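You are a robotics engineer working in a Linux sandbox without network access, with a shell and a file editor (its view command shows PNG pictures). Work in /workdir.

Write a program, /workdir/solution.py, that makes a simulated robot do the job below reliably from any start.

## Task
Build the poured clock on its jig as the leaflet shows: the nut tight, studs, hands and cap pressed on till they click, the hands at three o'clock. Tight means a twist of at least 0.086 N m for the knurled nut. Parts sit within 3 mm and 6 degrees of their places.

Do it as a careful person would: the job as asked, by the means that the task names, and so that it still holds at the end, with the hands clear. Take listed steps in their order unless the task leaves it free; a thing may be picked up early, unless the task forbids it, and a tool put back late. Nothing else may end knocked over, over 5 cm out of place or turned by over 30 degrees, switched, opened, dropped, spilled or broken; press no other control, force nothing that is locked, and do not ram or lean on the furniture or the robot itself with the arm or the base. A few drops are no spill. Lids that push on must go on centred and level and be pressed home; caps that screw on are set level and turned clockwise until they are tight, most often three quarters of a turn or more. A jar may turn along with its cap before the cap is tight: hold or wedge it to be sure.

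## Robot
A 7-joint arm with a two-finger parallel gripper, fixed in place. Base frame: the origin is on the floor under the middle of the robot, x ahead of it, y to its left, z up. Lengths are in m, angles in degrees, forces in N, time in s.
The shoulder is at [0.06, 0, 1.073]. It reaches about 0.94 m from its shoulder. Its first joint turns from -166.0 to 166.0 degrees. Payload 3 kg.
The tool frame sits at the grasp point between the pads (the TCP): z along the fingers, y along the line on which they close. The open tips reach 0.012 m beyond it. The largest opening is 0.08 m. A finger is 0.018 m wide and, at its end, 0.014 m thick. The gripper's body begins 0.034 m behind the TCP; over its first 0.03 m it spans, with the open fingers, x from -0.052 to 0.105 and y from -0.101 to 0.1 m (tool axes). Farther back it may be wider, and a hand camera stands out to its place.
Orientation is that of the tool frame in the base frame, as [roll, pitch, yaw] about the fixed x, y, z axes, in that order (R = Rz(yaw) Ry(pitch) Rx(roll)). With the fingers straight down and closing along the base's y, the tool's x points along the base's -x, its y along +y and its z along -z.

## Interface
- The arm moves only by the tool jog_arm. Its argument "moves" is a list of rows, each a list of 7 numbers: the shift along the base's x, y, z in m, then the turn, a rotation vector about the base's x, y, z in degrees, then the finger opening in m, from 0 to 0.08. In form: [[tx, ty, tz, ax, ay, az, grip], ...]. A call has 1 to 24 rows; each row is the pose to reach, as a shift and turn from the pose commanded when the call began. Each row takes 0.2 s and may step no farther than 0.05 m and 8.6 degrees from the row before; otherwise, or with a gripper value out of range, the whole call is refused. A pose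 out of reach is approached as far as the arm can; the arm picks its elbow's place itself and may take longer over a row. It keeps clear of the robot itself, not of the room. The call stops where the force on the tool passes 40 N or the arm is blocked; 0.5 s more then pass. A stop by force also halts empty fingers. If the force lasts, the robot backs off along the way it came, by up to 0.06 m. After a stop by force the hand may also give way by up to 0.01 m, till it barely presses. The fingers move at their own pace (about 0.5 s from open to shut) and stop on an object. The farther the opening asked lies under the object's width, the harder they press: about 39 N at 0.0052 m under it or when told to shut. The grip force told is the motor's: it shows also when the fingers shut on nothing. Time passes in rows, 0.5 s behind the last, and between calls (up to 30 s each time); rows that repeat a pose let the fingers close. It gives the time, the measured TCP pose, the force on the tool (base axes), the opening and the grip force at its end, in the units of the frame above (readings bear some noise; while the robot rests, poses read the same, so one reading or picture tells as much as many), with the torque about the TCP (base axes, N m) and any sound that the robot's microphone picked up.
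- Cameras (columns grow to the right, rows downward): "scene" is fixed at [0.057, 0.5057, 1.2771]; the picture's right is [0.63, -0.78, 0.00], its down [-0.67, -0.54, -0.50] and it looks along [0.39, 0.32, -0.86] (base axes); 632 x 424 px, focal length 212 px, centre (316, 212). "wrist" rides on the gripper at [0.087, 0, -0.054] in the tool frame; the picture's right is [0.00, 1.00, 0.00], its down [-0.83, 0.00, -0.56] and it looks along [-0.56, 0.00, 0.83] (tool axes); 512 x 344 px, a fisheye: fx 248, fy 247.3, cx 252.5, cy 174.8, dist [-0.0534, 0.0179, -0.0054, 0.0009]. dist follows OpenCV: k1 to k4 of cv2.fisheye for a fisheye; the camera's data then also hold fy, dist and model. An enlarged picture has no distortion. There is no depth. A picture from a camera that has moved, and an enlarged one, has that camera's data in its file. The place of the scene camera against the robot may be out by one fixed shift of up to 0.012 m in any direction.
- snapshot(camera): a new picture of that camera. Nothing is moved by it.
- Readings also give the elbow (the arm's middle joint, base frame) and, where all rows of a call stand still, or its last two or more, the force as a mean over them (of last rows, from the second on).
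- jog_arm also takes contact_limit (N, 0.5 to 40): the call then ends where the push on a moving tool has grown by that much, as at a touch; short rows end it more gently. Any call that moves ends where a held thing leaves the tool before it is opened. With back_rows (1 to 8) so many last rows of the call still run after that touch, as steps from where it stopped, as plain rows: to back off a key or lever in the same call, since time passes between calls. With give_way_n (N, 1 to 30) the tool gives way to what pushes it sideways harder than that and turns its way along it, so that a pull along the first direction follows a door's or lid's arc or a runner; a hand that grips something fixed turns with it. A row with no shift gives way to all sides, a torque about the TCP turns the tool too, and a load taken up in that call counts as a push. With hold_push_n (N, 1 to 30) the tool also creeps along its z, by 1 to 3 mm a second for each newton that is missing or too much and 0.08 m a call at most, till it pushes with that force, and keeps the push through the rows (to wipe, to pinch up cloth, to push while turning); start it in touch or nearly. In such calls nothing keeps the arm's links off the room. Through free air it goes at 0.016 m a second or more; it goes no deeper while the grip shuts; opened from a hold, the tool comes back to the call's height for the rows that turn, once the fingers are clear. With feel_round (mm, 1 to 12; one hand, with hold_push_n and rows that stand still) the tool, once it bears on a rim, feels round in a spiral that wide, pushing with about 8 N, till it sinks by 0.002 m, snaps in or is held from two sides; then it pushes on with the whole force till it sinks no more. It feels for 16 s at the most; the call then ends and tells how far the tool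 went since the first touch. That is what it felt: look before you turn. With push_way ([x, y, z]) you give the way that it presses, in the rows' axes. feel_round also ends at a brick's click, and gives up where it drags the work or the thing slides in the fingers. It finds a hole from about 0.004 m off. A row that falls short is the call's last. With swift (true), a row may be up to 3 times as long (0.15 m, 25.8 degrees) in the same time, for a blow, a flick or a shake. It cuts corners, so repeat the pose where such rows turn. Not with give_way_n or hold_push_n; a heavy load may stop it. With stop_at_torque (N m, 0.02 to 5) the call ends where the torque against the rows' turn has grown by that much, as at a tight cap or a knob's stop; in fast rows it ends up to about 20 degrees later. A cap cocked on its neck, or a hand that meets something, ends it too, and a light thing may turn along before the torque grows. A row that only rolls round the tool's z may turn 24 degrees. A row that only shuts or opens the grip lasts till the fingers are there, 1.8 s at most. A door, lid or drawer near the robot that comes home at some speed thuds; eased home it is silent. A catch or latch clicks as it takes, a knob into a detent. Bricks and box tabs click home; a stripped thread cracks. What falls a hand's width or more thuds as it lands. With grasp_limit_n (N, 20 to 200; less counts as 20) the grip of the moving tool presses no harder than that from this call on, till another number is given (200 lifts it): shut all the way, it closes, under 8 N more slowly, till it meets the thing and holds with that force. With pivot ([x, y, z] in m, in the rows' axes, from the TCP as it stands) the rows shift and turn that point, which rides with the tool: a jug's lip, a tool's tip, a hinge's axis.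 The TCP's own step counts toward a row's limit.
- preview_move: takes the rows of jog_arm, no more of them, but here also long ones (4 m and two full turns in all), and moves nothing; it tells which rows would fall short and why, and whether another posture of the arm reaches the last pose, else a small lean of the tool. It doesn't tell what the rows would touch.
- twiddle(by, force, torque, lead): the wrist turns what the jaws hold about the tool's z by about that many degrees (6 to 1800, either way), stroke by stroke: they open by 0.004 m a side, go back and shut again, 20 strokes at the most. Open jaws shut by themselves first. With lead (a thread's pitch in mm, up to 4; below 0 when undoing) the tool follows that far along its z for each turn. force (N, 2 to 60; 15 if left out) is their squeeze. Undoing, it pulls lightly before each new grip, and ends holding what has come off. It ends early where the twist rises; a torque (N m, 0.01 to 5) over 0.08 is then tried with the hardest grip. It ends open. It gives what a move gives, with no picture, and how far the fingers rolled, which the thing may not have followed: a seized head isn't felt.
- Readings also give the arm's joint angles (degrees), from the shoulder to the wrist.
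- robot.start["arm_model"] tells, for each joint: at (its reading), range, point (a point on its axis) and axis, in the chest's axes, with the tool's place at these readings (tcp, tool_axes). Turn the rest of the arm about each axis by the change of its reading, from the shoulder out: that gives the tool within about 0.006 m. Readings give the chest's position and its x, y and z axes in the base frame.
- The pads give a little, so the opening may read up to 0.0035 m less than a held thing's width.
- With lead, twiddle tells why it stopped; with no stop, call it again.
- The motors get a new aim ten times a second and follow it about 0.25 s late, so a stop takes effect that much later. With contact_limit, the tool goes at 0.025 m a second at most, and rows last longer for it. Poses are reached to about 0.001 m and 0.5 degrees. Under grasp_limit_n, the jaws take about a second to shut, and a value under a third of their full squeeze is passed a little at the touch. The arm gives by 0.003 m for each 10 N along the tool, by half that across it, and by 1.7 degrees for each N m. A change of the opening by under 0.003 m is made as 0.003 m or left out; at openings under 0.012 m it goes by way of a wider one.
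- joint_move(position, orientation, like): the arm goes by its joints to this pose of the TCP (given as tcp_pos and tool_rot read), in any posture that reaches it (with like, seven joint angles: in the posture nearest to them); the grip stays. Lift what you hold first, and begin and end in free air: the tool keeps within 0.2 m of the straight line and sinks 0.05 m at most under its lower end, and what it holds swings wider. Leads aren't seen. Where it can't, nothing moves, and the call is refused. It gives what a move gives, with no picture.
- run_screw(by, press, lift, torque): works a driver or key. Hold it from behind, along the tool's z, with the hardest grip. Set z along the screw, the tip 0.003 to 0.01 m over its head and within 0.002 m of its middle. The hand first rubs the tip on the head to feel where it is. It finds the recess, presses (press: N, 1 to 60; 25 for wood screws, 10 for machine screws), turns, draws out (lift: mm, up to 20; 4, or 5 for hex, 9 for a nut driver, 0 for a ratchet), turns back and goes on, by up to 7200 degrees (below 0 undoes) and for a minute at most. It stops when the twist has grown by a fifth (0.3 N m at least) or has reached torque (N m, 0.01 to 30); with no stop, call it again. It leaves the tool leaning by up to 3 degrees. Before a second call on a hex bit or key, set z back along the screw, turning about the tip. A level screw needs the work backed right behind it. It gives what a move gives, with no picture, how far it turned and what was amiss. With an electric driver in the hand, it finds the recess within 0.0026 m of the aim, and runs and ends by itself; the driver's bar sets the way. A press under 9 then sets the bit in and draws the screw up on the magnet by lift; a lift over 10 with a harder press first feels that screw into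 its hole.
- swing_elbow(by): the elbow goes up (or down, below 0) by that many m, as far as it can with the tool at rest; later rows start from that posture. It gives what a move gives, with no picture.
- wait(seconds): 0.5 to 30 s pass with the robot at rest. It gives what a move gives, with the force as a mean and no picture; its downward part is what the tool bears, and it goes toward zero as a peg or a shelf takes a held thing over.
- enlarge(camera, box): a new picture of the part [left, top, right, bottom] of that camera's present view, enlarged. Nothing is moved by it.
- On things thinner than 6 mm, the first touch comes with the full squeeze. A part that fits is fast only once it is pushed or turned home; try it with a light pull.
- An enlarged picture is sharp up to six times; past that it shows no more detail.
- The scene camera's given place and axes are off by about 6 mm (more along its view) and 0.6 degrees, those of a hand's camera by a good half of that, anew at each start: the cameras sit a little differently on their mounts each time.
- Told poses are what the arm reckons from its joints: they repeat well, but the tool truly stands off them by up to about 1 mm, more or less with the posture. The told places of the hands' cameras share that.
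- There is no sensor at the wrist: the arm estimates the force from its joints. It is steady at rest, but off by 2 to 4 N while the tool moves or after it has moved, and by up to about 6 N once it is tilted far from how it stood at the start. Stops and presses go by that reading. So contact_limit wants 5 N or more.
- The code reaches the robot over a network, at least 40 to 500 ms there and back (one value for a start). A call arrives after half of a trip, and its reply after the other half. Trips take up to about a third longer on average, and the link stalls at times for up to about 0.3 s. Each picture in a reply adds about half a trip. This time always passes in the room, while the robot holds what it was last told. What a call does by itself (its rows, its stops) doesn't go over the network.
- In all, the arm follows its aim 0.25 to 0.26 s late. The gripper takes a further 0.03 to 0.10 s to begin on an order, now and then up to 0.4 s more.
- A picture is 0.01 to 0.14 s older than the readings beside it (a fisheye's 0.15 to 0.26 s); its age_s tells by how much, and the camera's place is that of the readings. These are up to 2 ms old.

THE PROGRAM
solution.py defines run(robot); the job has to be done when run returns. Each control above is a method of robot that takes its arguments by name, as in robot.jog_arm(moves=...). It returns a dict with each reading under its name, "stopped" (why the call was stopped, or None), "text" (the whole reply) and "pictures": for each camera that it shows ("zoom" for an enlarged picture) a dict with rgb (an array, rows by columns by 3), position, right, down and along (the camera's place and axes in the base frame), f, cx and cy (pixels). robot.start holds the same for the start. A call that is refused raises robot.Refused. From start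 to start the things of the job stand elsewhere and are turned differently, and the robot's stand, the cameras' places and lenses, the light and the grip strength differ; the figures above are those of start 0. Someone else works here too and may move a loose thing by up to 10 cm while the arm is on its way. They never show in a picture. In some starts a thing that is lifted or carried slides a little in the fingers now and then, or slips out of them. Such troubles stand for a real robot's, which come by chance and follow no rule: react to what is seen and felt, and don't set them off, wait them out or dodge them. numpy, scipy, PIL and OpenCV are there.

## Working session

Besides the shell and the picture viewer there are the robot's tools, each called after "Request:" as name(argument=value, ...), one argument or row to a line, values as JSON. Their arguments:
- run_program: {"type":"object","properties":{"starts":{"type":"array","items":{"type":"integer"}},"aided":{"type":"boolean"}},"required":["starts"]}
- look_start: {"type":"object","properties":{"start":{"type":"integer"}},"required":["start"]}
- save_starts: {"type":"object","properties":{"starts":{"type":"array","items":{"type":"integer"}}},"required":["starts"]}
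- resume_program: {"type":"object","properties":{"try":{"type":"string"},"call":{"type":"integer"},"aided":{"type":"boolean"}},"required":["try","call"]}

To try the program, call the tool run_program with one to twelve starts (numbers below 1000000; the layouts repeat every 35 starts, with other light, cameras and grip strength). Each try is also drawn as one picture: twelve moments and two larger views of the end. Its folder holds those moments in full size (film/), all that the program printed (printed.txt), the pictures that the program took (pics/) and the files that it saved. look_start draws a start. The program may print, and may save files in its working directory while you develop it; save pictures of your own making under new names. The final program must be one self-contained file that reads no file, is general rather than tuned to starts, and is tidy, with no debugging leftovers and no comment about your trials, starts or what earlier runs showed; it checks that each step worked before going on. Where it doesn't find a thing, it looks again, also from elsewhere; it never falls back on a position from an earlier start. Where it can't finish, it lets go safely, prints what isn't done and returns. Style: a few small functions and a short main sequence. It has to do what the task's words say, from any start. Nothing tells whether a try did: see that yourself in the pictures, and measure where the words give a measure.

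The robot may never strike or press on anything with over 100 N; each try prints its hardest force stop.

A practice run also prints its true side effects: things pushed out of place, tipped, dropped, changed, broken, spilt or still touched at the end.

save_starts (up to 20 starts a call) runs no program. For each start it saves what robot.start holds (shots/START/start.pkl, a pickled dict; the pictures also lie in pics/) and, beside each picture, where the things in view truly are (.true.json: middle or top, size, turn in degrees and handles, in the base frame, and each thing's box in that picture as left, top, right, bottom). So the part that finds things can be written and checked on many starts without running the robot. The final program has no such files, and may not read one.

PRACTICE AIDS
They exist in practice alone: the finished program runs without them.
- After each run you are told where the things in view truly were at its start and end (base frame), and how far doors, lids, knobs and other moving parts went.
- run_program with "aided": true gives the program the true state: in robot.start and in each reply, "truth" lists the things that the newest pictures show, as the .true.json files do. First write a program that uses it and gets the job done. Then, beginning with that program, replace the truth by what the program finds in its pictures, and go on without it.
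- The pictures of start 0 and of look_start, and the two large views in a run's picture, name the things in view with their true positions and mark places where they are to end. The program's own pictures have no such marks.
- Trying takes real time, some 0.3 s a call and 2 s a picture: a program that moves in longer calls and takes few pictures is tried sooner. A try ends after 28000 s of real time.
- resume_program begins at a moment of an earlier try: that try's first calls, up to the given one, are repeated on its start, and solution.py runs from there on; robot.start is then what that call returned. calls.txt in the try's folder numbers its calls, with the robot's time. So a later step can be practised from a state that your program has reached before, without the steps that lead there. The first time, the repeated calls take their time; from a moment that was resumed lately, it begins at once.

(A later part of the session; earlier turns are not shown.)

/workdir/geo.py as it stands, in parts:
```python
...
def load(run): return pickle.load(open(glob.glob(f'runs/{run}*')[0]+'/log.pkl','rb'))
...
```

```bash
cd /workdir; ls; echo; echo; cat src/a_base.py
```

```text
ba.py
cal0.npy
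g1.py
g2.py
geo.py
ik.py
lay.pkl
lay.py
lib0.py
mont.py
pics
runs
s1.py
s2.py
shots
show.py
solution.py
src
start0
t1.py


"""Builds the poured clock on its jig, step by step as the leaflet shows."""
from types import SimpleNamespace as Record

import cv2
import numpy as np
from scipy import ndimage
from scipy.optimize import least_squares
from scipy.spatial.transform import Rotation

# Heights over the floor and sizes of the kit, in m.
TABLE = 0.740
TIPS = 0.012
UP = np.array([0.0, 0.0, 1.0])
SHOULDER = np.array([0.06, 0.0, 1.073])
CAMERA_AT = np.array([0.087, 0.0, -0.054])
TRAVEL = 0.86


class Trouble(Exception):
    """A step that could not be done."""


# ---------------------------------------------------------------- geometry

def unit(degrees):
    a = np.radians(degrees)
    return np.stack([np.cos(a), np.sin(a), 0 * a], -1)


def bearing(v):
    return np.degrees(np.arctan2(v[1], v[0]))


def wrap(degrees, period=360):
    return (degrees + period / 2) % period - period / 2


def flat(v):
    return np.linalg.norm(np.asarray(v)[..., :2], axis=-1)


def at_height(point, z):
    return np.array([point[0], point[1], z])


def tool_axes(yaw, pitch=0.0, roll=0.0):
    """Fingers down with the camera looking along yaw, then pitched and rolled about the tool's own axes."""
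    return Rotation.from_euler('ZYX', [yaw, 180 + pitch, roll], degrees=True).as_matrix()


class Frame:
    """A level frame: a point and the bearing of its x axis."""

    def __init__(self, pos, yaw=0.0):
        self.pos, self.yaw = np.array(pos, float), yaw
        self.axes = np.array([unit(yaw), unit(yaw + 90)])

    def world(self, xy):
        return self.pos + np.asarray(xy) @ self.axes

    def local(self, points):
        return (np.asarray(points) - self.pos) @ self.axes.T

    def lifted(self, z):
        return Frame(at_height(self.pos, z), self.yaw)


# ---------------------------------------------------------------- motion

class Arm:
    """Keeps track of the commanded pose: a position and (yaw, pitch, roll)."""

    def __init__(self, robot):
        self.robot = robot
        self.grip = robot.start['opening']
        self.angles = np.zeros(3)
        self.read(robot.start)
        self.resync()

    def read(self, reply):
        self.reply = reply
        self.tcp = np.array(reply['tcp_pos'])
        self.axes = Rotation.from_euler('xyz', reply['tool_rot'], degrees=True).as_matrix()
        self.opening = reply['opening']
        return reply

    def resync(self):
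        """After a stop the commanded pose is where the tool got to."""
        level = self.axes @ Rotation.from_euler('x', -self.angles[2], degrees=True).as_matrix()
        self.angles = self.angles + [wrap(bearing(level[:, 1]) - 90 - self.angles[0]), 0, 0]
        self.pos = self.tcp.copy()

    def follow(self, poses, **options):
        """Runs through (position, angles, opening) rows; tells whether the last one was reached."""
        for first in range(0, len(poses), 24):
            part, start = poses[first:first + 24], tool_axes(*self.angles)
            rows = [[*(p - self.pos), *Rotation.from_matrix(tool_axes(*a) @ start.T).as_rotvec(degrees=True), g]
                    for p, a, g in part]
            reply = self.read(self.robot.jog_arm(moves=np.array(rows).tolist(), **options))
            self.pos, self.angles, self.grip = part[-1]
            if reply['stopped'] or np.linalg.norm(self.pos - self.tcp) > 0.015:
                self.angles = min((a for _, a, _ in part), key=lambda a: np.abs(tool_axes(*a) - self.axes).sum())
                self.resync()
                return False
        return True

    def move(self, pos=None, angles=None, grip=None, step=0.045, rest=0, **options):
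        pos = self.pos if pos is None else np.array(pos, float)
        angles = self.angles if angles is None else np.array(angles, float)
        grip = self.grip if grip is None else grip
        count = int(max(np.linalg.norm(pos - self.pos) / step, np.linalg.norm(angles - self.angles) / 8)) + 1
        shares = list(np.arange(1, count + 1) / count) + [1.0] * rest
        return self.follow([(self.pos + (pos - self.pos) * s, self.angles + (angles - self.angles) * s, grip)
                            for s in shares], **options)

    def travel(self, pos, yaw, pitch=0.0, roll=0.0, grip=None, rest=1):
        """Goes to a pose by way of a height that clears the work."""
        angles = [reachable_yaw(yaw, pos), pitch, roll]
        high = max(TRAVEL, min(self.pos[2], pos[2]))
        if self.pos[2] < high - 0.005:
            self.move(at_height(self.pos, high))
        if pos[2] < high - 0.005:
            self.move(at_height(pos, high), angles, grip)
        return self.move(pos, angles, grip, rest=rest)


def reachable_yaw(yaw, pos):
    """The same bearing, counted so that the last joint stays near the middle of its range."""
    middle = bearing(pos - SHOULDER) + 45
    return middle + wrap(yaw - middle)


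# ---------------------------------------------------------------- pictures

class View:
    """A picture with its camera; mount is the camera's offset from its told pose (shift, turn)."""

    def __init__(self, picture, mount=np.zeros(6)):
        self.picture = picture
        self.rgb = picture['rgb'].astype(np.float32)
        told = Rotation.from_matrix(np.array([picture['right'], picture['down'], picture['along']]).T)
        self.told = np.array(picture['position']), told.as_matrix()
        self.remount(mount)

    def remount(self, mount):
        pos, axes = self.told
        self.pos, self.axes = pos + axes @ mount[:3], axes @ cv2.Rodrigues(mount[3:])[0]
        return self

    def pixels(self, points):
        return lens(self.picture, (np.asarray(points) - self.pos) @ self.axes)

    def colours(self, points):
        """The colours seen at a grid of points; black where the picture does not reach."""
        uv = self.pixels(points).astype(np.float32)
        return cv2.remap(self.rgb, uv[..., 0], uv[..., 1], cv2.INTER_LINEAR)

    def plan(self, frame, half, step):
        """The level plane of a frame as seen from above, and the point under each of its pixels."""
        line = np.arange(-round(half / step), round(half / step) + 1) * step
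        points = frame.world(np.stack(np.meshgrid(line, line), -1))
        return self.colours(points), points

    def slide(self, point, z):
        """The point at height z that lies on the same line of sight."""
        return self.pos + (point - self.pos) * (z - self.pos[2]) / (point[2] - self.pos[2])


def lens(picture, v):
    """Pixels of points that are given in the camera's axes."""
    if picture.get('model') == 'fisheye':
        side = flat(v) + 1e-12
        angle = np.minimum(np.arctan2(side, v[..., 2]), 1.5)
        scale = angle * np.polyval([*picture['dist'][::-1], 1], angle ** 2) / side
    else:
        scale = 1 / np.maximum(v[..., 2], 1e-4)
    return v[..., :2] * scale[..., None] * [picture['f'], picture.get('fy', picture['f'])] + [picture['cx'], picture['cy']]


class Eye:
    """The camera on the hand."""

    def __init__(self, arm):
        self.arm, self.mount = arm, np.zeros(6)
        self.optics = arm.robot.start['pictures']['wrist']
        self.axes = arm.axes.T @ View(self.optics).axes

    def wide(self):
        return View(self.arm.robot.snapshot(camera='wrist')['pictures']['wrist'], self.mount)

    def zoom(self, points):
        """An enlarged picture that holds these points."""
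        uv = lens(self.optics, ((points - self.arm.tcp) @ self.arm.axes - CAMERA_AT) @ self.axes)
        size = np.array(self.optics['rgb'].shape[1::-1])
        middle = np.clip((uv.min(0) + uv.max(0)) / 2, 20, size - 20)
        half = np.maximum(np.ptp(uv, axis=0) / 2, 20)
        box = np.clip([middle - half, middle + half], 0, size).ravel()
        return View(self.arm.robot.enlarge(camera='wrist', box=[int(b) for b in box])['pictures']['zoom'], self.mount)

    def hover(self, point, yaw, height, lean=12.0, pitch=0.0):
        """Sets the camera this high over a point, which it then sees lean degrees off the vertical."""
        camera = point + height * (UP - unit(yaw) * np.tan(np.radians(lean)))
        self.arm.travel(camera - tool_axes(yaw, pitch) @ CAMERA_AT, yaw, pitch, rest=2)

    def look(self, point, radius, yaw, height, lean=12.0, pitch=0.0):
        self.hover(point, yaw, height, lean, pitch)
        return self.zoom(point + radius * unit(np.arange(0, 360, 30.0)))
```

```bash
cd /workdir; cat lib0.py; echo ------; cat solution.py | tail -80; echo ------; cat ba.py; echo -----; cat geo.py; echo ----; cat t1.py; echo ----; cat show.py; cat mont.py
```

```text
import numpy as np, cv2, pickle
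from scipy.spatial.transform import Rotation as Rot
np.set_printoptions(precision=4,suppress=True,linewidth=200)
def down(yaw,pitch=0,roll=0):
    return Rot.from_euler('z',yaw,degrees=True).as_matrix()@np.diag([-1.,1,-1])@Rot.from_euler('YX',[pitch,roll],degrees=True).as_matrix()
CAMR=np.array([[0,-0.8284,-0.5602],[1,0,0],[0,-0.5602,0.8284]]); CAMP=np.array([0.087,0,-0.054])
class Arm:
    def __init__(s,robot):
        s.robot=robot; s.take(robot.start); s.sync(); s.grip=robot.start['opening']; s.log=[]; s.w=robot.start['pictures']['wrist']
    def sync(s): s.cp,s.cR=s.p.copy(),s.R.copy()
    def take(s,r):
        s.r=r; s.p=np.array(r['tcp_pos']); s.R=Rot.from_euler('xyz',r['tool_rot'],degrees=True).as_matrix(); return r
    def path(s,poses,**kw):
        for i in range(0,len(poses),24):
            ch=poses[i:i+24]
            rows=[[*(p-s.cp),*Rot.from_matrix(R@s.cR.T).as_rotvec(degrees=True),g] for p,R,g in ch]
            r=s.take(s.robot.jog_arm(moves=[[float(x) for x in q] for q in rows],**kw))
            s.cp,s.cR,s.grip=ch[-1]
            if r['stopped'] or np.linalg.norm(s.cp-s.p)>0.01:
                print('STOP',r['stopped'],s.p,s.cp); s.sync(); break
        return r
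    def go(s,p=None,R=None,grip=None,step=0.04,astep=8,hold=0,**kw):
        p=s.cp if p is None else np.array(p,float); R=s.cR if R is None else R
        if grip is None: grip=s.grip
        d=p-s.cp; a=Rot.from_matrix(R@s.cR.T).as_rotvec()
        n=max(1,int(np.ceil(max(np.linalg.norm(d)/step,np.degrees(np.linalg.norm(a))/astep))))
        poses=[(s.cp+d*k/n,Rot.from_rotvec(a*k/n).as_matrix()@s.cR,grip) for k in range(1,n+1)]
        return s.path(poses+[poses[-1]]*hold,**kw)
    def rec(s,r,tag):
        c=list(r['pictures'].values())[0]; c=dict(c,tag=tag,tp=s.p.copy(),tR=s.R.copy(),opening=s.r['opening'],q=s.r['joint angles'],truth=r.get('truth')); s.log.append(c); return c
    def snap(s,cam='wrist',tag=''):
        return s.rec(s.robot.snapshot(camera=cam),tag)
    def zoom(s,box,cam='wrist',tag=''):
        return s.rec(s.robot.enlarge(camera=cam,box=[int(b) for b in box]),tag)
    def at(s,X,rad,tag=''):
        v=CAMR.T@(s.R.T@(np.array(X)-s.p)-CAMP); th=np.arctan2(np.hypot(v[0],v[1]),v[2]); td=th*(1-0.0534*th**2+0.0179*th**4-0.0054*th**6)
        uv=np.array([252.5,174.8])+248*td*v[:2]/np.hypot(v[0],v[1]); h=max(12,248*rad/np.linalg.norm(v))
        return s.zoom([max(0,uv[0]-h),max(0,uv[1]-h),min(512,uv[0]+h),min(344,uv[1]+h)],tag=tag)
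    def sat(s,X,rad,tag=''):
        c=s.robot.start['pictures']['scene']; v=np.array([c['right'],c['down'],c['along']])@(np.array(X)-c['position']); uv=np.array([c['cx'],c['cy']])+c['f']*v[:2]/v[2]; h=c['f']*rad/v[2]
        return s.zoom([max(0,uv[0]-h*1.49),max(0,uv[1]-h),min(632,uv[0]+h*1.49),min(424,uv[1]+h)],'scene',tag=tag)
    def view(s,X,yaw,h,ahead):
        "camera h above X and X ahead of the camera by ahead"
        hd=np.array([np.cos(np.radians(yaw)),np.sin(np.radians(yaw)),0])
        return s.go(np.array(X)+hd*(0.087-ahead)+[0,0,h-0.054],down(yaw),hold=1)
    def save(s): pickle.dump(s.log,open('log.pkl','wb'))
def ray(c,uv):
    return np.array(c['along'])+np.array(c['right'])*(uv[0]-c['cx'])/c['f']+np.array(c['down'])*(uv[1]-c['cy'])/c['f']
def hit(c,uv,z):
    d=ray(c,uv);p=np.array(c['position']);return p+d*(z-p[2])/d[2]
Z=np.array([0,0,1.])
def unit(d): return np.array([np.cos(np.radians(d)),np.sin(np.radians(d)),0])
def scoop(C,up,a,w,zc=-0.006):
    u=unit(up); z=np.cos(np.radians(a))*u-np.sin(np.radians(a))*Z; x=unit(up-90); y=np.cross(z,x); n=y if y[2]>0 else -y
    return C-zc*z+w/2*n,np.array([x,y,z]).T,w
def brief(a,t=''):
    r=a.r; print(t,r['time_s'],a.p,'F',r.get('mean force',r['force']),'M',r['moment'],'w',r['opening'],r['grip_force'],[round(x) for x in r['joint angles']],r['stopped'],[l for l in r['text'].split('\n') if 'ound' in l or 'hear' in l])
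    for t in r.get('truth',[]):
        if 'heart' in t['name']: print('     ',t['centre'],t['yaw'],t['tilt'],t['foot_top_z'])
------
from scipy.spatial.transform import Rotation as Rot
np.set_printoptions(precision=4,suppress=True,linewidth=200)
def down(yaw,pitch=0,roll=0):
    return Rot.from_euler('z',yaw,degrees=True).as_matrix()@np.diag([-1.,1,-1])@Rot.from_euler('YX',[pitch,roll],degrees=True).as_matrix()
CAMR=np.array([[0,-0.8284,-0.5602],[1,0,0],[0,-0.5602,0.8284]]); CAMP=np.array([0.087,0,-0.054])
class Arm:
    def __init__(s,robot):
        s.robot=robot; s.take(robot.start); s.sync(); s.grip=robot.start['opening']; s.log=[]; s.w=robot.start['pictures']['wrist']
    def sync(s): s.cp,s.cR=s.p.copy(),s.R.copy()
    def take(s,r):
        s.r=r; s.p=np.array(r['tcp_pos']); s.R=Rot.from_euler('xyz',r['tool_rot'],degrees=True).as_matrix(); return r
    def path(s,poses,**kw):
        for i in range(0,len(poses),24):
            ch=poses[i:i+24]
            rows=[[*(p-s.cp),*Rot.from_matrix(R@s.cR.T).as_rotvec(degrees=True),g] for p,R,g in ch]
            r=s.take(s.robot.jog_arm(moves=[[float(x) for x in q] for q in rows],**kw))
            s.cp,s.cR,s.grip=ch[-1]
            if r['stopped'] or np.linalg.norm(s.cp-s.p)>0.01:
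                print('STOP',r['stopped'],s.p,s.cp); s.sync(); break
        return r
    def go(s,p=None,R=None,grip=None,step=0.04,astep=8,hold=0,**kw):
        p=s.cp if p is None else np.array(p,float); R=s.cR if R is None else R
        if grip is None: grip=s.grip
        d=p-s.cp; a=Rot.from_matrix(R@s.cR.T).as_rotvec()
        n=max(1,int(np.ceil(max(np.linalg.norm(d)/step,np.degrees(np.linalg.norm(a))/astep))))
        poses=[(s.cp+d*k/n,Rot.from_rotvec(a*k/n).as_matrix()@s.cR,grip) for k in range(1,n+1)]
        return s.path(poses+[poses[-1]]*hold,**kw)
    def rec(s,r,tag):
        c=list(r['pictures'].values())[0]; c=dict(c,tag=tag,tp=s.p.copy(),tR=s.R.copy(),opening=s.r['opening'],q=s.r['joint angles'],truth=r.get('truth')); s.log.append(c); return c
    def snap(s,cam='wrist',tag=''):
        return s.rec(s.robot.snapshot(camera=cam),tag)
    def zoom(s,box,cam='wrist',tag=''):
        return s.rec(s.robot.enlarge(camera=cam,box=[int(b) for b in box]),tag)
    def at(s,X,rad,tag=''):
        v=CAMR.T@(s.R.T@(np.array(X)-s.p)-CAMP); th=np.arctan2(np.hypot(v[0],v[1]),v[2]); td=th*(1-0.0534*th**2+0.0179*th**4-0.0054*th**6)
        uv=np.array([252.5,174.8])+248*td*v[:2]/np.hypot(v[0],v[1]); h=max(12,248*rad/np.linalg.norm(v))
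        return s.zoom([max(0,uv[0]-h),max(0,uv[1]-h),min(512,uv[0]+h),min(344,uv[1]+h)],tag=tag)
    def sat(s,X,rad,tag=''):
        c=s.robot.start['pictures']['scene']; v=np.array([c['right'],c['down'],c['along']])@(np.array(X)-c['position']); uv=np.array([c['cx'],c['cy']])+c['f']*v[:2]/v[2]; h=c['f']*rad/v[2]
        return s.zoom([max(0,uv[0]-h*1.49),max(0,uv[1]-h),min(632,uv[0]+h*1.49),min(424,uv[1]+h)],'scene',tag=tag)
    def view(s,X,yaw,h,ahead):
        "camera h above X and X ahead of the camera by ahead"
        hd=np.array([np.cos(np.radians(yaw)),np.sin(np.radians(yaw)),0])
        return s.go(np.array(X)+hd*(0.087-ahead)+[0,0,h-0.054],down(yaw),hold=1)
    def save(s): pickle.dump(s.log,open('log.pkl','wb'))
def ray(c,uv):
    return np.array(c['along'])+np.array(c['right'])*(uv[0]-c['cx'])/c['f']+np.array(c['down'])*(uv[1]-c['cy'])/c['f']
def hit(c,uv,z):
    d=ray(c,uv);p=np.array(c['position']);return p+d*(z-p[2])/d[2]
Z=np.array([0,0,1.])
def unit(d): return np.array([np.cos(np.radians(d)),np.sin(np.radians(d)),0])
def scoop(C,up,a,w,zc=-0.006):
    u=unit(up); z=np.cos(np.radians(a))*u-np.sin(np.radians(a))*Z; x=unit(up-90); y=np.cross(z,x); n=y if y[2]>0 else -y
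    return C-zc*z+w/2*n,np.array([x,y,z]).T,w
def brief(a,t=''):
    r=a.r; print(t,r['time_s'],a.p,'F',r.get('mean force',r['force']),'M',r['moment'],'w',r['opening'],r['grip_force'],[round(x) for x in r['joint angles']],r['stopped'],[l for l in r['text'].split('\n') if 'ound' in l or 'hear' in l])
    for t in r.get('truth',[]):
        if 'heart' in t['name']: print('     ',t['centre'],t['yaw'],t['tilt'],t['foot_top_z'])
def run(robot):
    a=Arm(robot)
    H=np.array([0.1499,0.677,0.772]); up=29.3; u=unit(up)
    def C(th): return H+0.04*u+0.131*(-np.cos(np.radians(th))*u+np.sin(np.radians(th))*Z)
    def shot(t): 
        brief(a,t); a.zoom([160,120,400,330],tag=t)
    def S(th,t,w): return scoop(C(th),up,t,w,-0.008)
    def seg(A,B,n): return [S(*(np.array(A)+(np.array(B)-A)*min(1,k/n))) for k in range(1,n+3)]
    a.go([0.25,0.5,1.0],down(45))
    p,R,w=scoop(C(0)-0.045*u-0.0015*Z,up,48,0.05,-0.008)
    a.go(p+0.12*Z,down(up+90)); a.go(p+0.10*Z,R,w)
    a.go(p+0.02*Z,R); a.go(p,R,step=0.005,contact_limit=8)
    a.go(p+0.045*u,step=0.005,hold=2); shot('under')
    a.path(seg((0,48,0.05),(8,42,0.04),8)); shot('8')
    a.path(seg((8,42,0.04),(12,37,0.028),6)); shot('12')
    p,R,w=S(12,37,0.02); a.path([(p,R,0.0)]*6); shot('pinch')
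    a.path([(p,R,0.0) for p,R,w in seg((12,37,0.02),(22,25,0.009),10)]); shot('22')
    a.go(a.cp+0.04*Z,step=0.005,hold=3); shot('lift'); a.sat(H+[0,0,0.04],0.13,'s')
    a.go(a.cp,S(22,10,0.008)[1],step=0.005,astep=2,hold=3); shot('level'); a.sat(H+[0,0,0.06],0.13,'s')
    a.zoom([200,0,305,105]);a.zoom([200,90,305,195]);a.zoom([200,180,305,285])
    robot.wait(seconds=20); a.go(hold=3); shot('later'); a.sat(H+[0,0,0.06],0.13,'s'); a.snap()
    a.save()
------
from geo import *
L=load('006'); obs=[]
for i in range(7):
    c=L[i]; im,X=rect(c,[0.145,0.674,0.78],0.1,0.0004); g=im.min(2).astype(np.float32)
    k=np.hypot(*np.mgrid[-15:16,-15:16])*0.4; K=((k>2.8)&(k<4.2))*1.0; K=K/K.sum()-((k>5)&(k<6))/((k>5)&(k<6)).sum()
    s=cv2.filter2D(g,-1,K); pk=np.argwhere((s==cv2.dilate(s,np.ones((31,31))))&(s>70))
    out=[]
    for y,x in pk:
        C,r,e=circle(c,X[y,x],0.0046,np.zeros(6),0.0015); uv=proj(c,C)
        if e<0.0001 and 12<uv.min() and uv.max()<500: out.append((C,r,e,uv))
    print(i,len(out),np.round([o[1]*1e3 for o in out],2)); obs.append(out)
P=np.array([o[0] for o in obs[2]]); ctr=P.mean(0); print(ctr); 
print(np.c_[np.hypot(*(P-ctr)[:,:2].T),np.degrees(np.arctan2((P-ctr)[:,1],(P-ctr)[:,0]))])
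O=[(i,np.argmin(np.linalg.norm(P-o[0],axis=1)),o[3]) for i in range(7) for o in obs[i] if np.linalg.norm(P-o[0],axis=1).min()<0.012]
def res(x):
    Q=x[6:].reshape(-1,3)
    return np.concatenate([(proj(L[i],Q[j],x[:6])-uv)/L[i]['f']*200 for i,j,uv in O])
s=least_squares(res,np.r_[np.zeros(6),P.ravel()],x_scale=1e-3); print(s.x[:3]*1e3,np.degrees(s.x[3:6]),np.std(s.fun)); Q=s.x[6:].reshape(-1,3); print(Q); 
ctr=Q.mean(0);print(ctr,np.hypot(*(Q-ctr)[:,:2].T))
r=s.fun.reshape(-1,2)
for i in range(7): print(i,r[[o[0]==i for o in O]].mean(0),r[[o[0]==i for o in O]].std(0))
np.save('cal0.npy',s.x[:6])
def res2(x): return np.r_[res(x),(x[8::3].mean()-0.78)*1e5]
s=least_squares(res2,s.x,x_scale=1e-3); cal=s.x[:6]; print(cal[:3]*1e3,np.degrees(cal[3:])); np.save('cal0.npy',cal); Q=s.x[6:].reshape(-1,3); ctr=Q.mean(0); print(ctr, np.degrees(np.arctan2((Q-ctr)[:,1],(Q-ctr)[:,0]))%30)
-----
import numpy as np, cv2, pickle, glob
from scipy.spatial.transform import Rotation as Rot
from scipy.optimize import least_squares
from scipy.ndimage import map_coordinates, gaussian_filter1d
np.set_printoptions(precision=4,suppress=True,linewidth=200)
def load(run): return pickle.load(open(glob.glob(f'runs/{run}*')[0]+'/log.pkl','rb'))
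def pose(c,cal=np.zeros(6)):
    R=np.array([c['right'],c['down'],c['along']]).T; U,_,V=np.linalg.svd(R); R=U@V
    return np.array(c['position'])+R@cal[:3], R@Rot.from_rotvec(cal[3:]).as_matrix()
def proj(c,X,cal=np.zeros(6)):
    p,R=pose(c,cal); v=(np.asarray(X)-p)@R
    return np.stack([c['cx']+c['f']*v[...,0]/v[...,2],c['cy']+c['f']*v[...,1]/v[...,2]],-1)
def hit(c,uv,z,cal=np.zeros(6)):
    p,R=pose(c,cal); uv=np.asarray(uv,float); d=np.stack([(uv[...,0]-c['cx'])/c['f'],(uv[...,1]-c['cy'])/c['f'],np.ones(uv.shape[:-1])],-1)@R.T
    return p+d*((z-p[2])/d[...,2])[...,None]
def rect(c,C,half,res,cal=np.zeros(6),yaw=0):
    g=np.arange(-half,half+res/2,res); x,y=np.meshgrid(g,-g); a=np.radians(yaw)
    X=np.stack([C[0]+x*np.cos(a)-y*np.sin(a),C[1]+x*np.sin(a)+y*np.cos(a),0*x+C[2]],-1); uv=proj(c,X,cal).astype(np.float32)
    return cv2.remap(c['rgb'],uv[...,0],uv[...,1],cv2.INTER_CUBIC),X
def tri(obs,cal):
    A=0;b=0
    for c,uv in obs:
        p,R=pose(c,cal); d=R@[(uv[0]-c['cx'])/c['f'],(uv[1]-c['cy'])/c['f'],1]; d/=np.linalg.norm(d); M=np.eye(3)-np.outer(d,d); A=A+M;b=b+M@p
    return np.linalg.solve(A,b)
def circle(c,C,r,cal,span=0.001,sign=-1,ch=None):
    img=c['rgb'].astype(float); img=img.min(2) if ch is None else img@ch
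    C=np.array(C,float)
    for it in range(3):
        a=np.linspace(0,2*np.pi,48,endpoint=False); n=np.stack([np.cos(a),np.sin(a),0*a],1); s=np.linspace(-span,span,41)
        uv=proj(c,C+n[:,None]*(r+s)[None,:,None],cal); v=map_coordinates(img,[uv[...,1],uv[...,0]],order=3,mode='nearest')
        g=np.maximum(sign*gaussian_filter1d(v,1.5,axis=1,order=1),0); g=np.maximum(g-0.5*g.max(1,keepdims=True),0)+1e-9; e=(g*s).sum(1)/g.sum(1)
        A=np.c_[n[:,:2],np.ones(48)]; w=np.ones(48)
        for k in range(5):
            x=np.linalg.lstsq(A*w[:,None],e*w,rcond=None)[0]; w=1/np.sqrt(1+((A@x-e)/0.0001)**2)
        C[:2]+=x[:2]; r+=x[2]
    return C,r,np.median(abs(A@x-e))
----
exec(open('src/a_base.py').read())
import pickle,json
np.set_printoptions(precision=3,suppress=True,linewidth=200)
print(tool_axes(0),tool_axes(0,20),tool_axes(90,0,40))
lay=pickle.load(open('lay.pkl','rb'))
def chroma(rgb):
    l=np.log(rgb+8); return l[...,0]-l[...,1],l[...,2]-l[...,1]
def disk(r):
    y,x=np.mgrid[-r:r+1,-r:r+1]; return np.hypot(x,y)
for s in range(20):
    d=pickle.load(open(f'shots/{s}/start.pkl','rb')); v=View(d['pictures']['scene'])
    im,P=v.plan(Frame([0.06,0,0.756]),1.1,0.005); im=cv2.GaussianBlur(im,(0,0),0.7); a,b=chroma(im)
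    green=(a<-0.1)&(im[...,1]>40); g=np.median(a[green]),np.median(b[green])
    wood=(a-g[0]>0.25)&(b-g[1]<-0.05)&(im[...,0]>0.8*np.median(im[...,1][green]))
    r=disk(36); inner=(r<16)/(r<16).sum(); outer=((r>25)&(r<36))/((r>25)&(r<36)).sum()
    sc=cv2.filter2D(wood*1.,-1,inner-outer)+0.5*cv2.filter2D(green*1.,-1,outer-inner)
    k=np.unravel_index(sc.argmax(),sc.shape); far=flat(P-P[k])>0.15
    j=flat(P-lay[s]['J'])<0.02
    print(s,np.round(g,2),im[green].mean(0).round(),'wood',np.round([np.median(a[j])-g[0],np.median(b[j])-g[1]],2),sc.max().round(2),sc[far].max().round(2),(P[k]-lay[s]['J'])[:2])
----
import sys,pickle,glob
from mont import *
run=sys.argv[1]; 
if run=='last': run=sorted(glob.glob('runs/*'))[-1]
else: run=glob.glob(f'runs/{run}*')[0]
L=pickle.load(open(run+'/log.pkl','rb'))
idx=eval(sys.argv[2]) if len(sys.argv)>2 else range(len(L))
ims=[]
for i in idx:
    im=L[i]['rgb'][:,:,::-1].copy(); cv2.putText(im,f"{i} {L[i]['tag']} f{L[i]['f']:.0f}",(3,16),0,0.6,(0,255,255),1); ims.append(im)
cols=int(sys.argv[3]) if len(sys.argv)>3 else 3
sz=int(sys.argv[4]) if len(sys.argv)>4 else 512
mont('pics/m.png',ims,cols,sz,sz if len(sys.argv)<6 else int(sys.argv[5]))
print(len(L),[(i,c['tag']) for i,c in enumerate(L)])
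import sys,cv2,numpy as np
def mont(out,files,cols=2,w=632,h=424):
    ims=[]
    for f in files:
        im=cv2.imread(f) if isinstance(f,str) else f
        s=min(w/im.shape[1],h/im.shape[0])
        im=cv2.resize(im,None,fx=s,fy=s,interpolation=cv2.INTER_AREA if s<1 else cv2.INTER_CUBIC)
        c=np.zeros((h,w,3),np.uint8);c[:im.shape[0],:im.shape[1]]=im[:h,:w]
        if isinstance(f,str): cv2.putText(c,'/'.join(f.split('/')[-3::2]),(3,14),0,0.45,(0,255,255),1)
        ims.append(c)
    while len(ims)%cols: ims.append(np.zeros((h,w,3),np.uint8))
    cv2.imwrite(out,np.vstack([np.hstack(ims[i:i+cols]) for i in range(0,len(ims),cols)]))
if __name__=='__main__':
    mont(sys.argv[1],sys.argv[3:],int(sys.argv[2]))
```

View /workdir/start0/pics/000_scene.png

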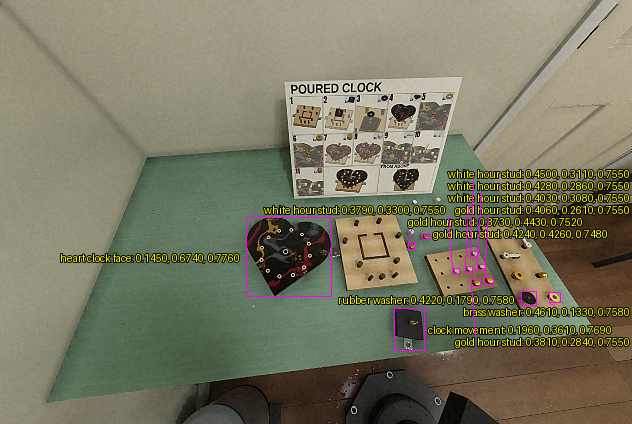

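```bash
cd /workdir; ls shots/0 shots/0/pics runs runs/009*; python3 -c "
import json,glob
for f in glob.glob('shots/0/pics/*.true.json'):
    print(f)
    d=json.load(open(f))
    for t in (d if isinstance(d,list) else d.get('things',d)): print(t)
"; cat runs/009*/calls.txt | head -30; cat lay.py
```

```text
runs:
001_start0
003_start17
004_start0
005_start0
006_start0
007_start0
008_start0
009_start0

runs/009_start0:
calls.txt
film
film.png
log.pkl
pics
printed.txt
solution.py

shots/0:
pics
start.pkl

shots/0/pics:
000_scene.json
000_scene.png
000_scene.true.json
000_wrist.json
000_wrist.png
000_wrist.true.json
shots/0/pics/000_wrist.true.json
{'name': 'clock movement', 'centre': [0.196, 0.361, 0.769], 'size': [0.056, 0.076, 0.058], 'yaw': 120.0, 'tilt': 0, 'foot_top_z': [0.74, 0.798], 'box': [407, -55, 475, 15]}
{'name': 'heart clock face', 'centre': [0.145, 0.674, 0.776], 'size': [0.213, 0.195, 0.008], 'yaw': -61.0, 'tilt': 0, 'foot_top_z': [0.772, 0.78]}
{'name': 'rubber washer', 'centre': [0.422, 0.179, 0.758], 'size': [0.028, 0.028, 0.003], 'yaw': 131.0, 'tilt': 0, 'foot_top_z': [0.757, 0.76], 'box': [345, 49, 364, 68]}
{'name': 'brass washer', 'centre': [0.461, 0.133, 0.758], 'size': [0.02, 0.02, 0.002], 'yaw': 131.0, 'tilt': 0, 'foot_top_z': [0.757, 0.759], 'box': [320, 72, 334, 85]}
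{'name': 'gold hour stud', 'centre': [0.373, 0.443, 0.752], 'size': [0.015, 0.015, 0.016], 'yaw': -68.0, 'tilt': 0, 'foot_top_z': [0.744, 0.76], 'box': [456, 57, 466, 68]}
{'name': 'gold hour stud', 'centre': [0.424, 0.426, 0.748], 'size': [0.015, 0.015, 0.016], 'yaw': -3.0, 'tilt': 0, 'foot_top_z': [0.74, 0.756], 'box': [447, 78, 456, 88]}
{'name': 'gold hour stud', 'centre': [0.381, 0.284, 0.755], 'size': [0.015, 0.015, 0.016], 'yaw': 138.0, 'tilt': 0, 'foot_top_z': [0.747, 0.763], 'box': [401, 42, 412, 53]}
{'name': 'gold hour stud', 'centre': [0.406, 0.261, 0.755], 'size': [0.015, 0.015, 0.016], 'yaw': 138.0, 'tilt': 0, 'foot_top_z': [0.747, 0.763], 'box': [391, 53, 401, 64]}
{'name': 'white hour stud', 'centre': [0.411, 0.461, 0.748], 'size': [0.012, 0.012, 0.016], 'yaw': 143.0, 'tilt': 0, 'foot_top_z': [0.74, 0.756], 'box': [458, 76, 465, 84]}
{'name': 'white hour stud', 'centre': [0.379, 0.33, 0.755], 'size': [0.012, 0.012, 0.016], 'yaw': 138.0, 'tilt': 0, 'foot_top_z': [0.747, 0.763], 'box': [420, 47, 430, 57]}
{'name': 'white hour stud', 'centre': [0.403, 0.308, 0.755], 'size': [0.012, 0.012, 0.016], 'yaw': 138.0, 'tilt': 0, 'foot_top_z': [0.747, 0.763], 'box': [411, 57, 420, 66]}
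{'name': 'white hour stud', 'centre': [0.428, 0.286, 0.755], 'size': [0.012, 0.012, 0.016], 'yaw': 138.0, 'tilt': 0, 'foot_top_z': [0.747, 0.763], 'box': [401, 67, 409, 76]}
{'name': 'white hour stud', 'centre': [0.516, 0.438, 0.748], 'size': [0.012, 0.012, 0.016], 'yaw': -48.0, 'tilt': 0, 'foot_top_z': [0.74, 0.756], 'box': [442, 119, 448, 125]}
{'name': 'white hour stud', 'centre': [0.505, 0.496, 0.748], 'size': [0.012, 0.012, 0.016], 'yaw': -2.0, 'tilt': 0, 'foot_top_z': [0.74, 0.756], 'box': [458, 116, 465, 124]}
{'name': 'white hour stud', 'centre': [0.557, 0.446, 0.748], 'size': [0.012, 0.012, 0.016], 'yaw': 76.0, 'tilt': 0, 'foot_top_z': [0.74, 0.756], 'box': [440, 135, 446, 141]}
{'name': 'white hour stud', 'centre': [0.45, 0.311, 0.755], 'size': [0.012, 0.012, 0.016], 'yaw': 138.0, 'tilt': 0, 'foot_top_z': [0.747, 0.763], 'box': [408, 81, 417, 90]}
shots/0/pics/000_scene.true.json
{'name': 'clock movement', 'centre': [0.196, 0.361, 0.769], 'size': [0.056, 0.076, 0.058], 'yaw': 120.0, 'tilt': 0, 'foot_top_z': [0.74, 0.798], 'box': [394, 308, 424, 350]}
{'name': 'heart clock face', 'centre': [0.145, 0.674, 0.776], 'size': [0.213, 0.195, 0.008], 'yaw': -61.0, 'tilt': 0, 'foot_top_z': [0.772, 0.78], 'box': [246, 217, 331, 296]}
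{'name': 'rubber washer', 'centre': [0.422, 0.179, 0.758], 'size': [0.028, 0.028, 0.003], 'yaw': 131.0, 'tilt': 0, 'foot_top_z': [0.757, 0.76], 'box': [521, 291, 536, 305]}
{'name': 'brass washer', 'centre': [0.461, 0.133, 0.758], 'size': [0.02, 0.02, 0.002], 'yaw': 131.0, 'tilt': 0, 'foot_top_z': [0.757, 0.759], 'box': [549, 292, 560, 302]}
{'name': 'gold hour stud', 'centre': [0.373, 0.443, 0.752], 'size': [0.015, 0.015, 0.016], 'yaw': -68.0, 'tilt': 0, 'foot_top_z': [0.744, 0.76], 'box': [408, 242, 415, 249]}
{'name': 'gold hour stud', 'centre': [0.424, 0.426, 0.748], 'size': [0.015, 0.015, 0.016], 'yaw': -3.0, 'tilt': 0, 'foot_top_z': [0.74, 0.756], 'box': [422, 233, 429, 239]}
{'name': 'gold hour stud', 'centre': [0.381, 0.284, 0.755], 'size': [0.015, 0.015, 0.016], 'yaw': 138.0, 'tilt': 0, 'foot_top_z': [0.747, 0.763], 'box': [471, 279, 480, 286]}
{'name': 'gold hour stud', 'centre': [0.406, 0.261, 0.755], 'size': [0.015, 0.015, 0.016], 'yaw': 138.0, 'tilt': 0, 'foot_top_z': [0.747, 0.763], 'box': [484, 277, 493, 284]}
{'name': 'white hour stud', 'centre': [0.411, 0.461, 0.748], 'size': [0.012, 0.012, 0.016], 'yaw': 143.0, 'tilt': 0, 'foot_top_z': [0.74, 0.756]}
{'name': 'white hour stud', 'centre': [0.379, 0.33, 0.755], 'size': [0.012, 0.012, 0.016], 'yaw': 138.0, 'tilt': 0, 'foot_top_z': [0.747, 0.763], 'box': [452, 268, 459, 274]}
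{'name': 'white hour stud', 'centre': [0.403, 0.308, 0.755], 'size': [0.012, 0.012, 0.016], 'yaw': 138.0, 'tilt': 0, 'foot_top_z': [0.747, 0.763], 'box': [465, 266, 472, 272]}
{'name': 'white hour stud', 'centre': [0.428, 0.286, 0.755], 'size': [0.012, 0.012, 0.016], 'yaw': 138.0, 'tilt': 0, 'foot_top_z': [0.747, 0.763], 'box': [477, 264, 485, 270]}
{'name': 'white hour stud', 'centre': [0.516, 0.438, 0.748], 'size': [0.012, 0.012, 0.016], 'yaw': -48.0, 'tilt': 0, 'foot_top_z': [0.74, 0.756]}
{'name': 'white hour stud', 'centre': [0.505, 0.496, 0.748], 'size': [0.012, 0.012, 0.016], 'yaw': -2.0, 'tilt': 0, 'foot_top_z': [0.74, 0.756]}
{'name': 'white hour stud', 'centre': [0.557, 0.446, 0.748], 'size': [0.012, 0.012, 0.016], 'yaw': 76.0, 'tilt': 0, 'foot_top_z': [0.74, 0.756]}
{'name': 'white hour stud', 'centre': [0.45, 0.311, 0.755], 'size': [0.012, 0.012, 0.016], 'yaw': 138.0, 'tilt': 0, 'foot_top_z': [0.747, 0.763], 'box': [470, 251, 477, 257]}
1 3.6 s jog_arm
2 6.5 s jog_arm
3 8.5 s jog_arm
4 9.7 s jog_arm
5 11.5 s jog_arm
6 14.7 s jog_arm
7 15.1 s enlarge
8 18.0 s jog_arm
9 18.3 s enlarge
10 20.9 s jog_arm
11 21.2 s enlarge
12 23.4 s jog_arm
13 23.7 s enlarge
14 27.1 s jog_arm
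15 27.5 s enlarge
16 30.9 s jog_arm
17 31.2 s enlarge
18 31.7 s enlarge
19 34.9 s jog_arm
20 35.3 s enlarge
21 35.7 s enlarge
22 36.2 s enlarge
23 36.8 s enlarge
24 37.3 s enlarge
25 58.3 s wait
26 59.9 s jog_arm
27 60.2 s enlarge
28 60.6 s enlarge
29 61.1 s snapshot
from geo import *
import json
from mont import mont
ims=[];out={}
for s in range(20):
    d=pickle.load(open(f'shots/{s}/start.pkl','rb')); c=d['pictures']['scene']; T=json.load(open(f'shots/{s}/pics/000_scene.true.json'))['things']
    f=[t for t in T if 'heart' in t['name']][0]; rw=[t for t in T if 'rubber' in t['name']][0]
    C=(np.array(f['centre'])+rw['centre'])/2; C[2]=0.756; yaw=rw['yaw']-180
    im,X=rect(c,C,0.6,0.002,yaw=yaw); v=cv2.GaussianBlur(im,(0,0),1).astype(float)+1
    wood=((v[...,0]-v[...,1])/v.sum(2)>0.01)&((v[...,1]-v[...,2])/v.sum(2)>0.05)&(v[...,0]>90)
    wood=cv2.morphologyEx(wood.astype(np.uint8),cv2.MORPH_CLOSE,np.ones((3,3)))
    best=None
    for k in cv2.findContours(wood,cv2.RETR_EXTERNAL,cv2.CHAIN_APPROX_SIMPLE)[0]:
        (x,y),(w,h),a=cv2.minAreaRect(k); e=abs(min(w,h)*2-170)+abs(max(w,h)*2-190)+np.hypot(x-280,y-290)*0.3
        if best is None or e<best[0]: best=(e,x,y,(a+45)%90-45,cv2.boxPoints(((x,y),(w,h),a)))
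    J=X[int(best[2]),int(best[1])]; jy=yaw-best[3]; im=im[:,:,::-1].copy(); cv2.polylines(im,[best[4].astype(int)],True,(0,0,255))
    Rz=Rot.from_euler('z',jy,degrees=True).as_matrix(); b=((np.array([0.06,0,0])-J)@Rz)[:2]
    cv2.putText(im,str(s),(5,130),0,1,(0,255,255),2); ims.append(im[100:500])
    mv=[t for t in T if 'movement' in t['name']][0]
    print(s,'jig',J[:2].round(3),round(jy),'face rel',((np.array(f['centre'])-J)@Rz)[:2].round(3),round((f['yaw']-jy+180)%360-180),'base rel',b.round(3),'mv',((np.array(mv['centre'])-J)@Rz)[:2].round(3),'rw',((np.array(rw['centre'])-J)@Rz)[:2].round(3),round(yaw-jy))
    out[s]=dict(J=J,jy=jy,F=np.array(f['centre']),fy=f['yaw'],model=d['arm_model'],q=d['joint angles'])
pickle.dump(out,open('lay.pkl','wb')); mont('pics/m.png',ims,4,480,320)
```

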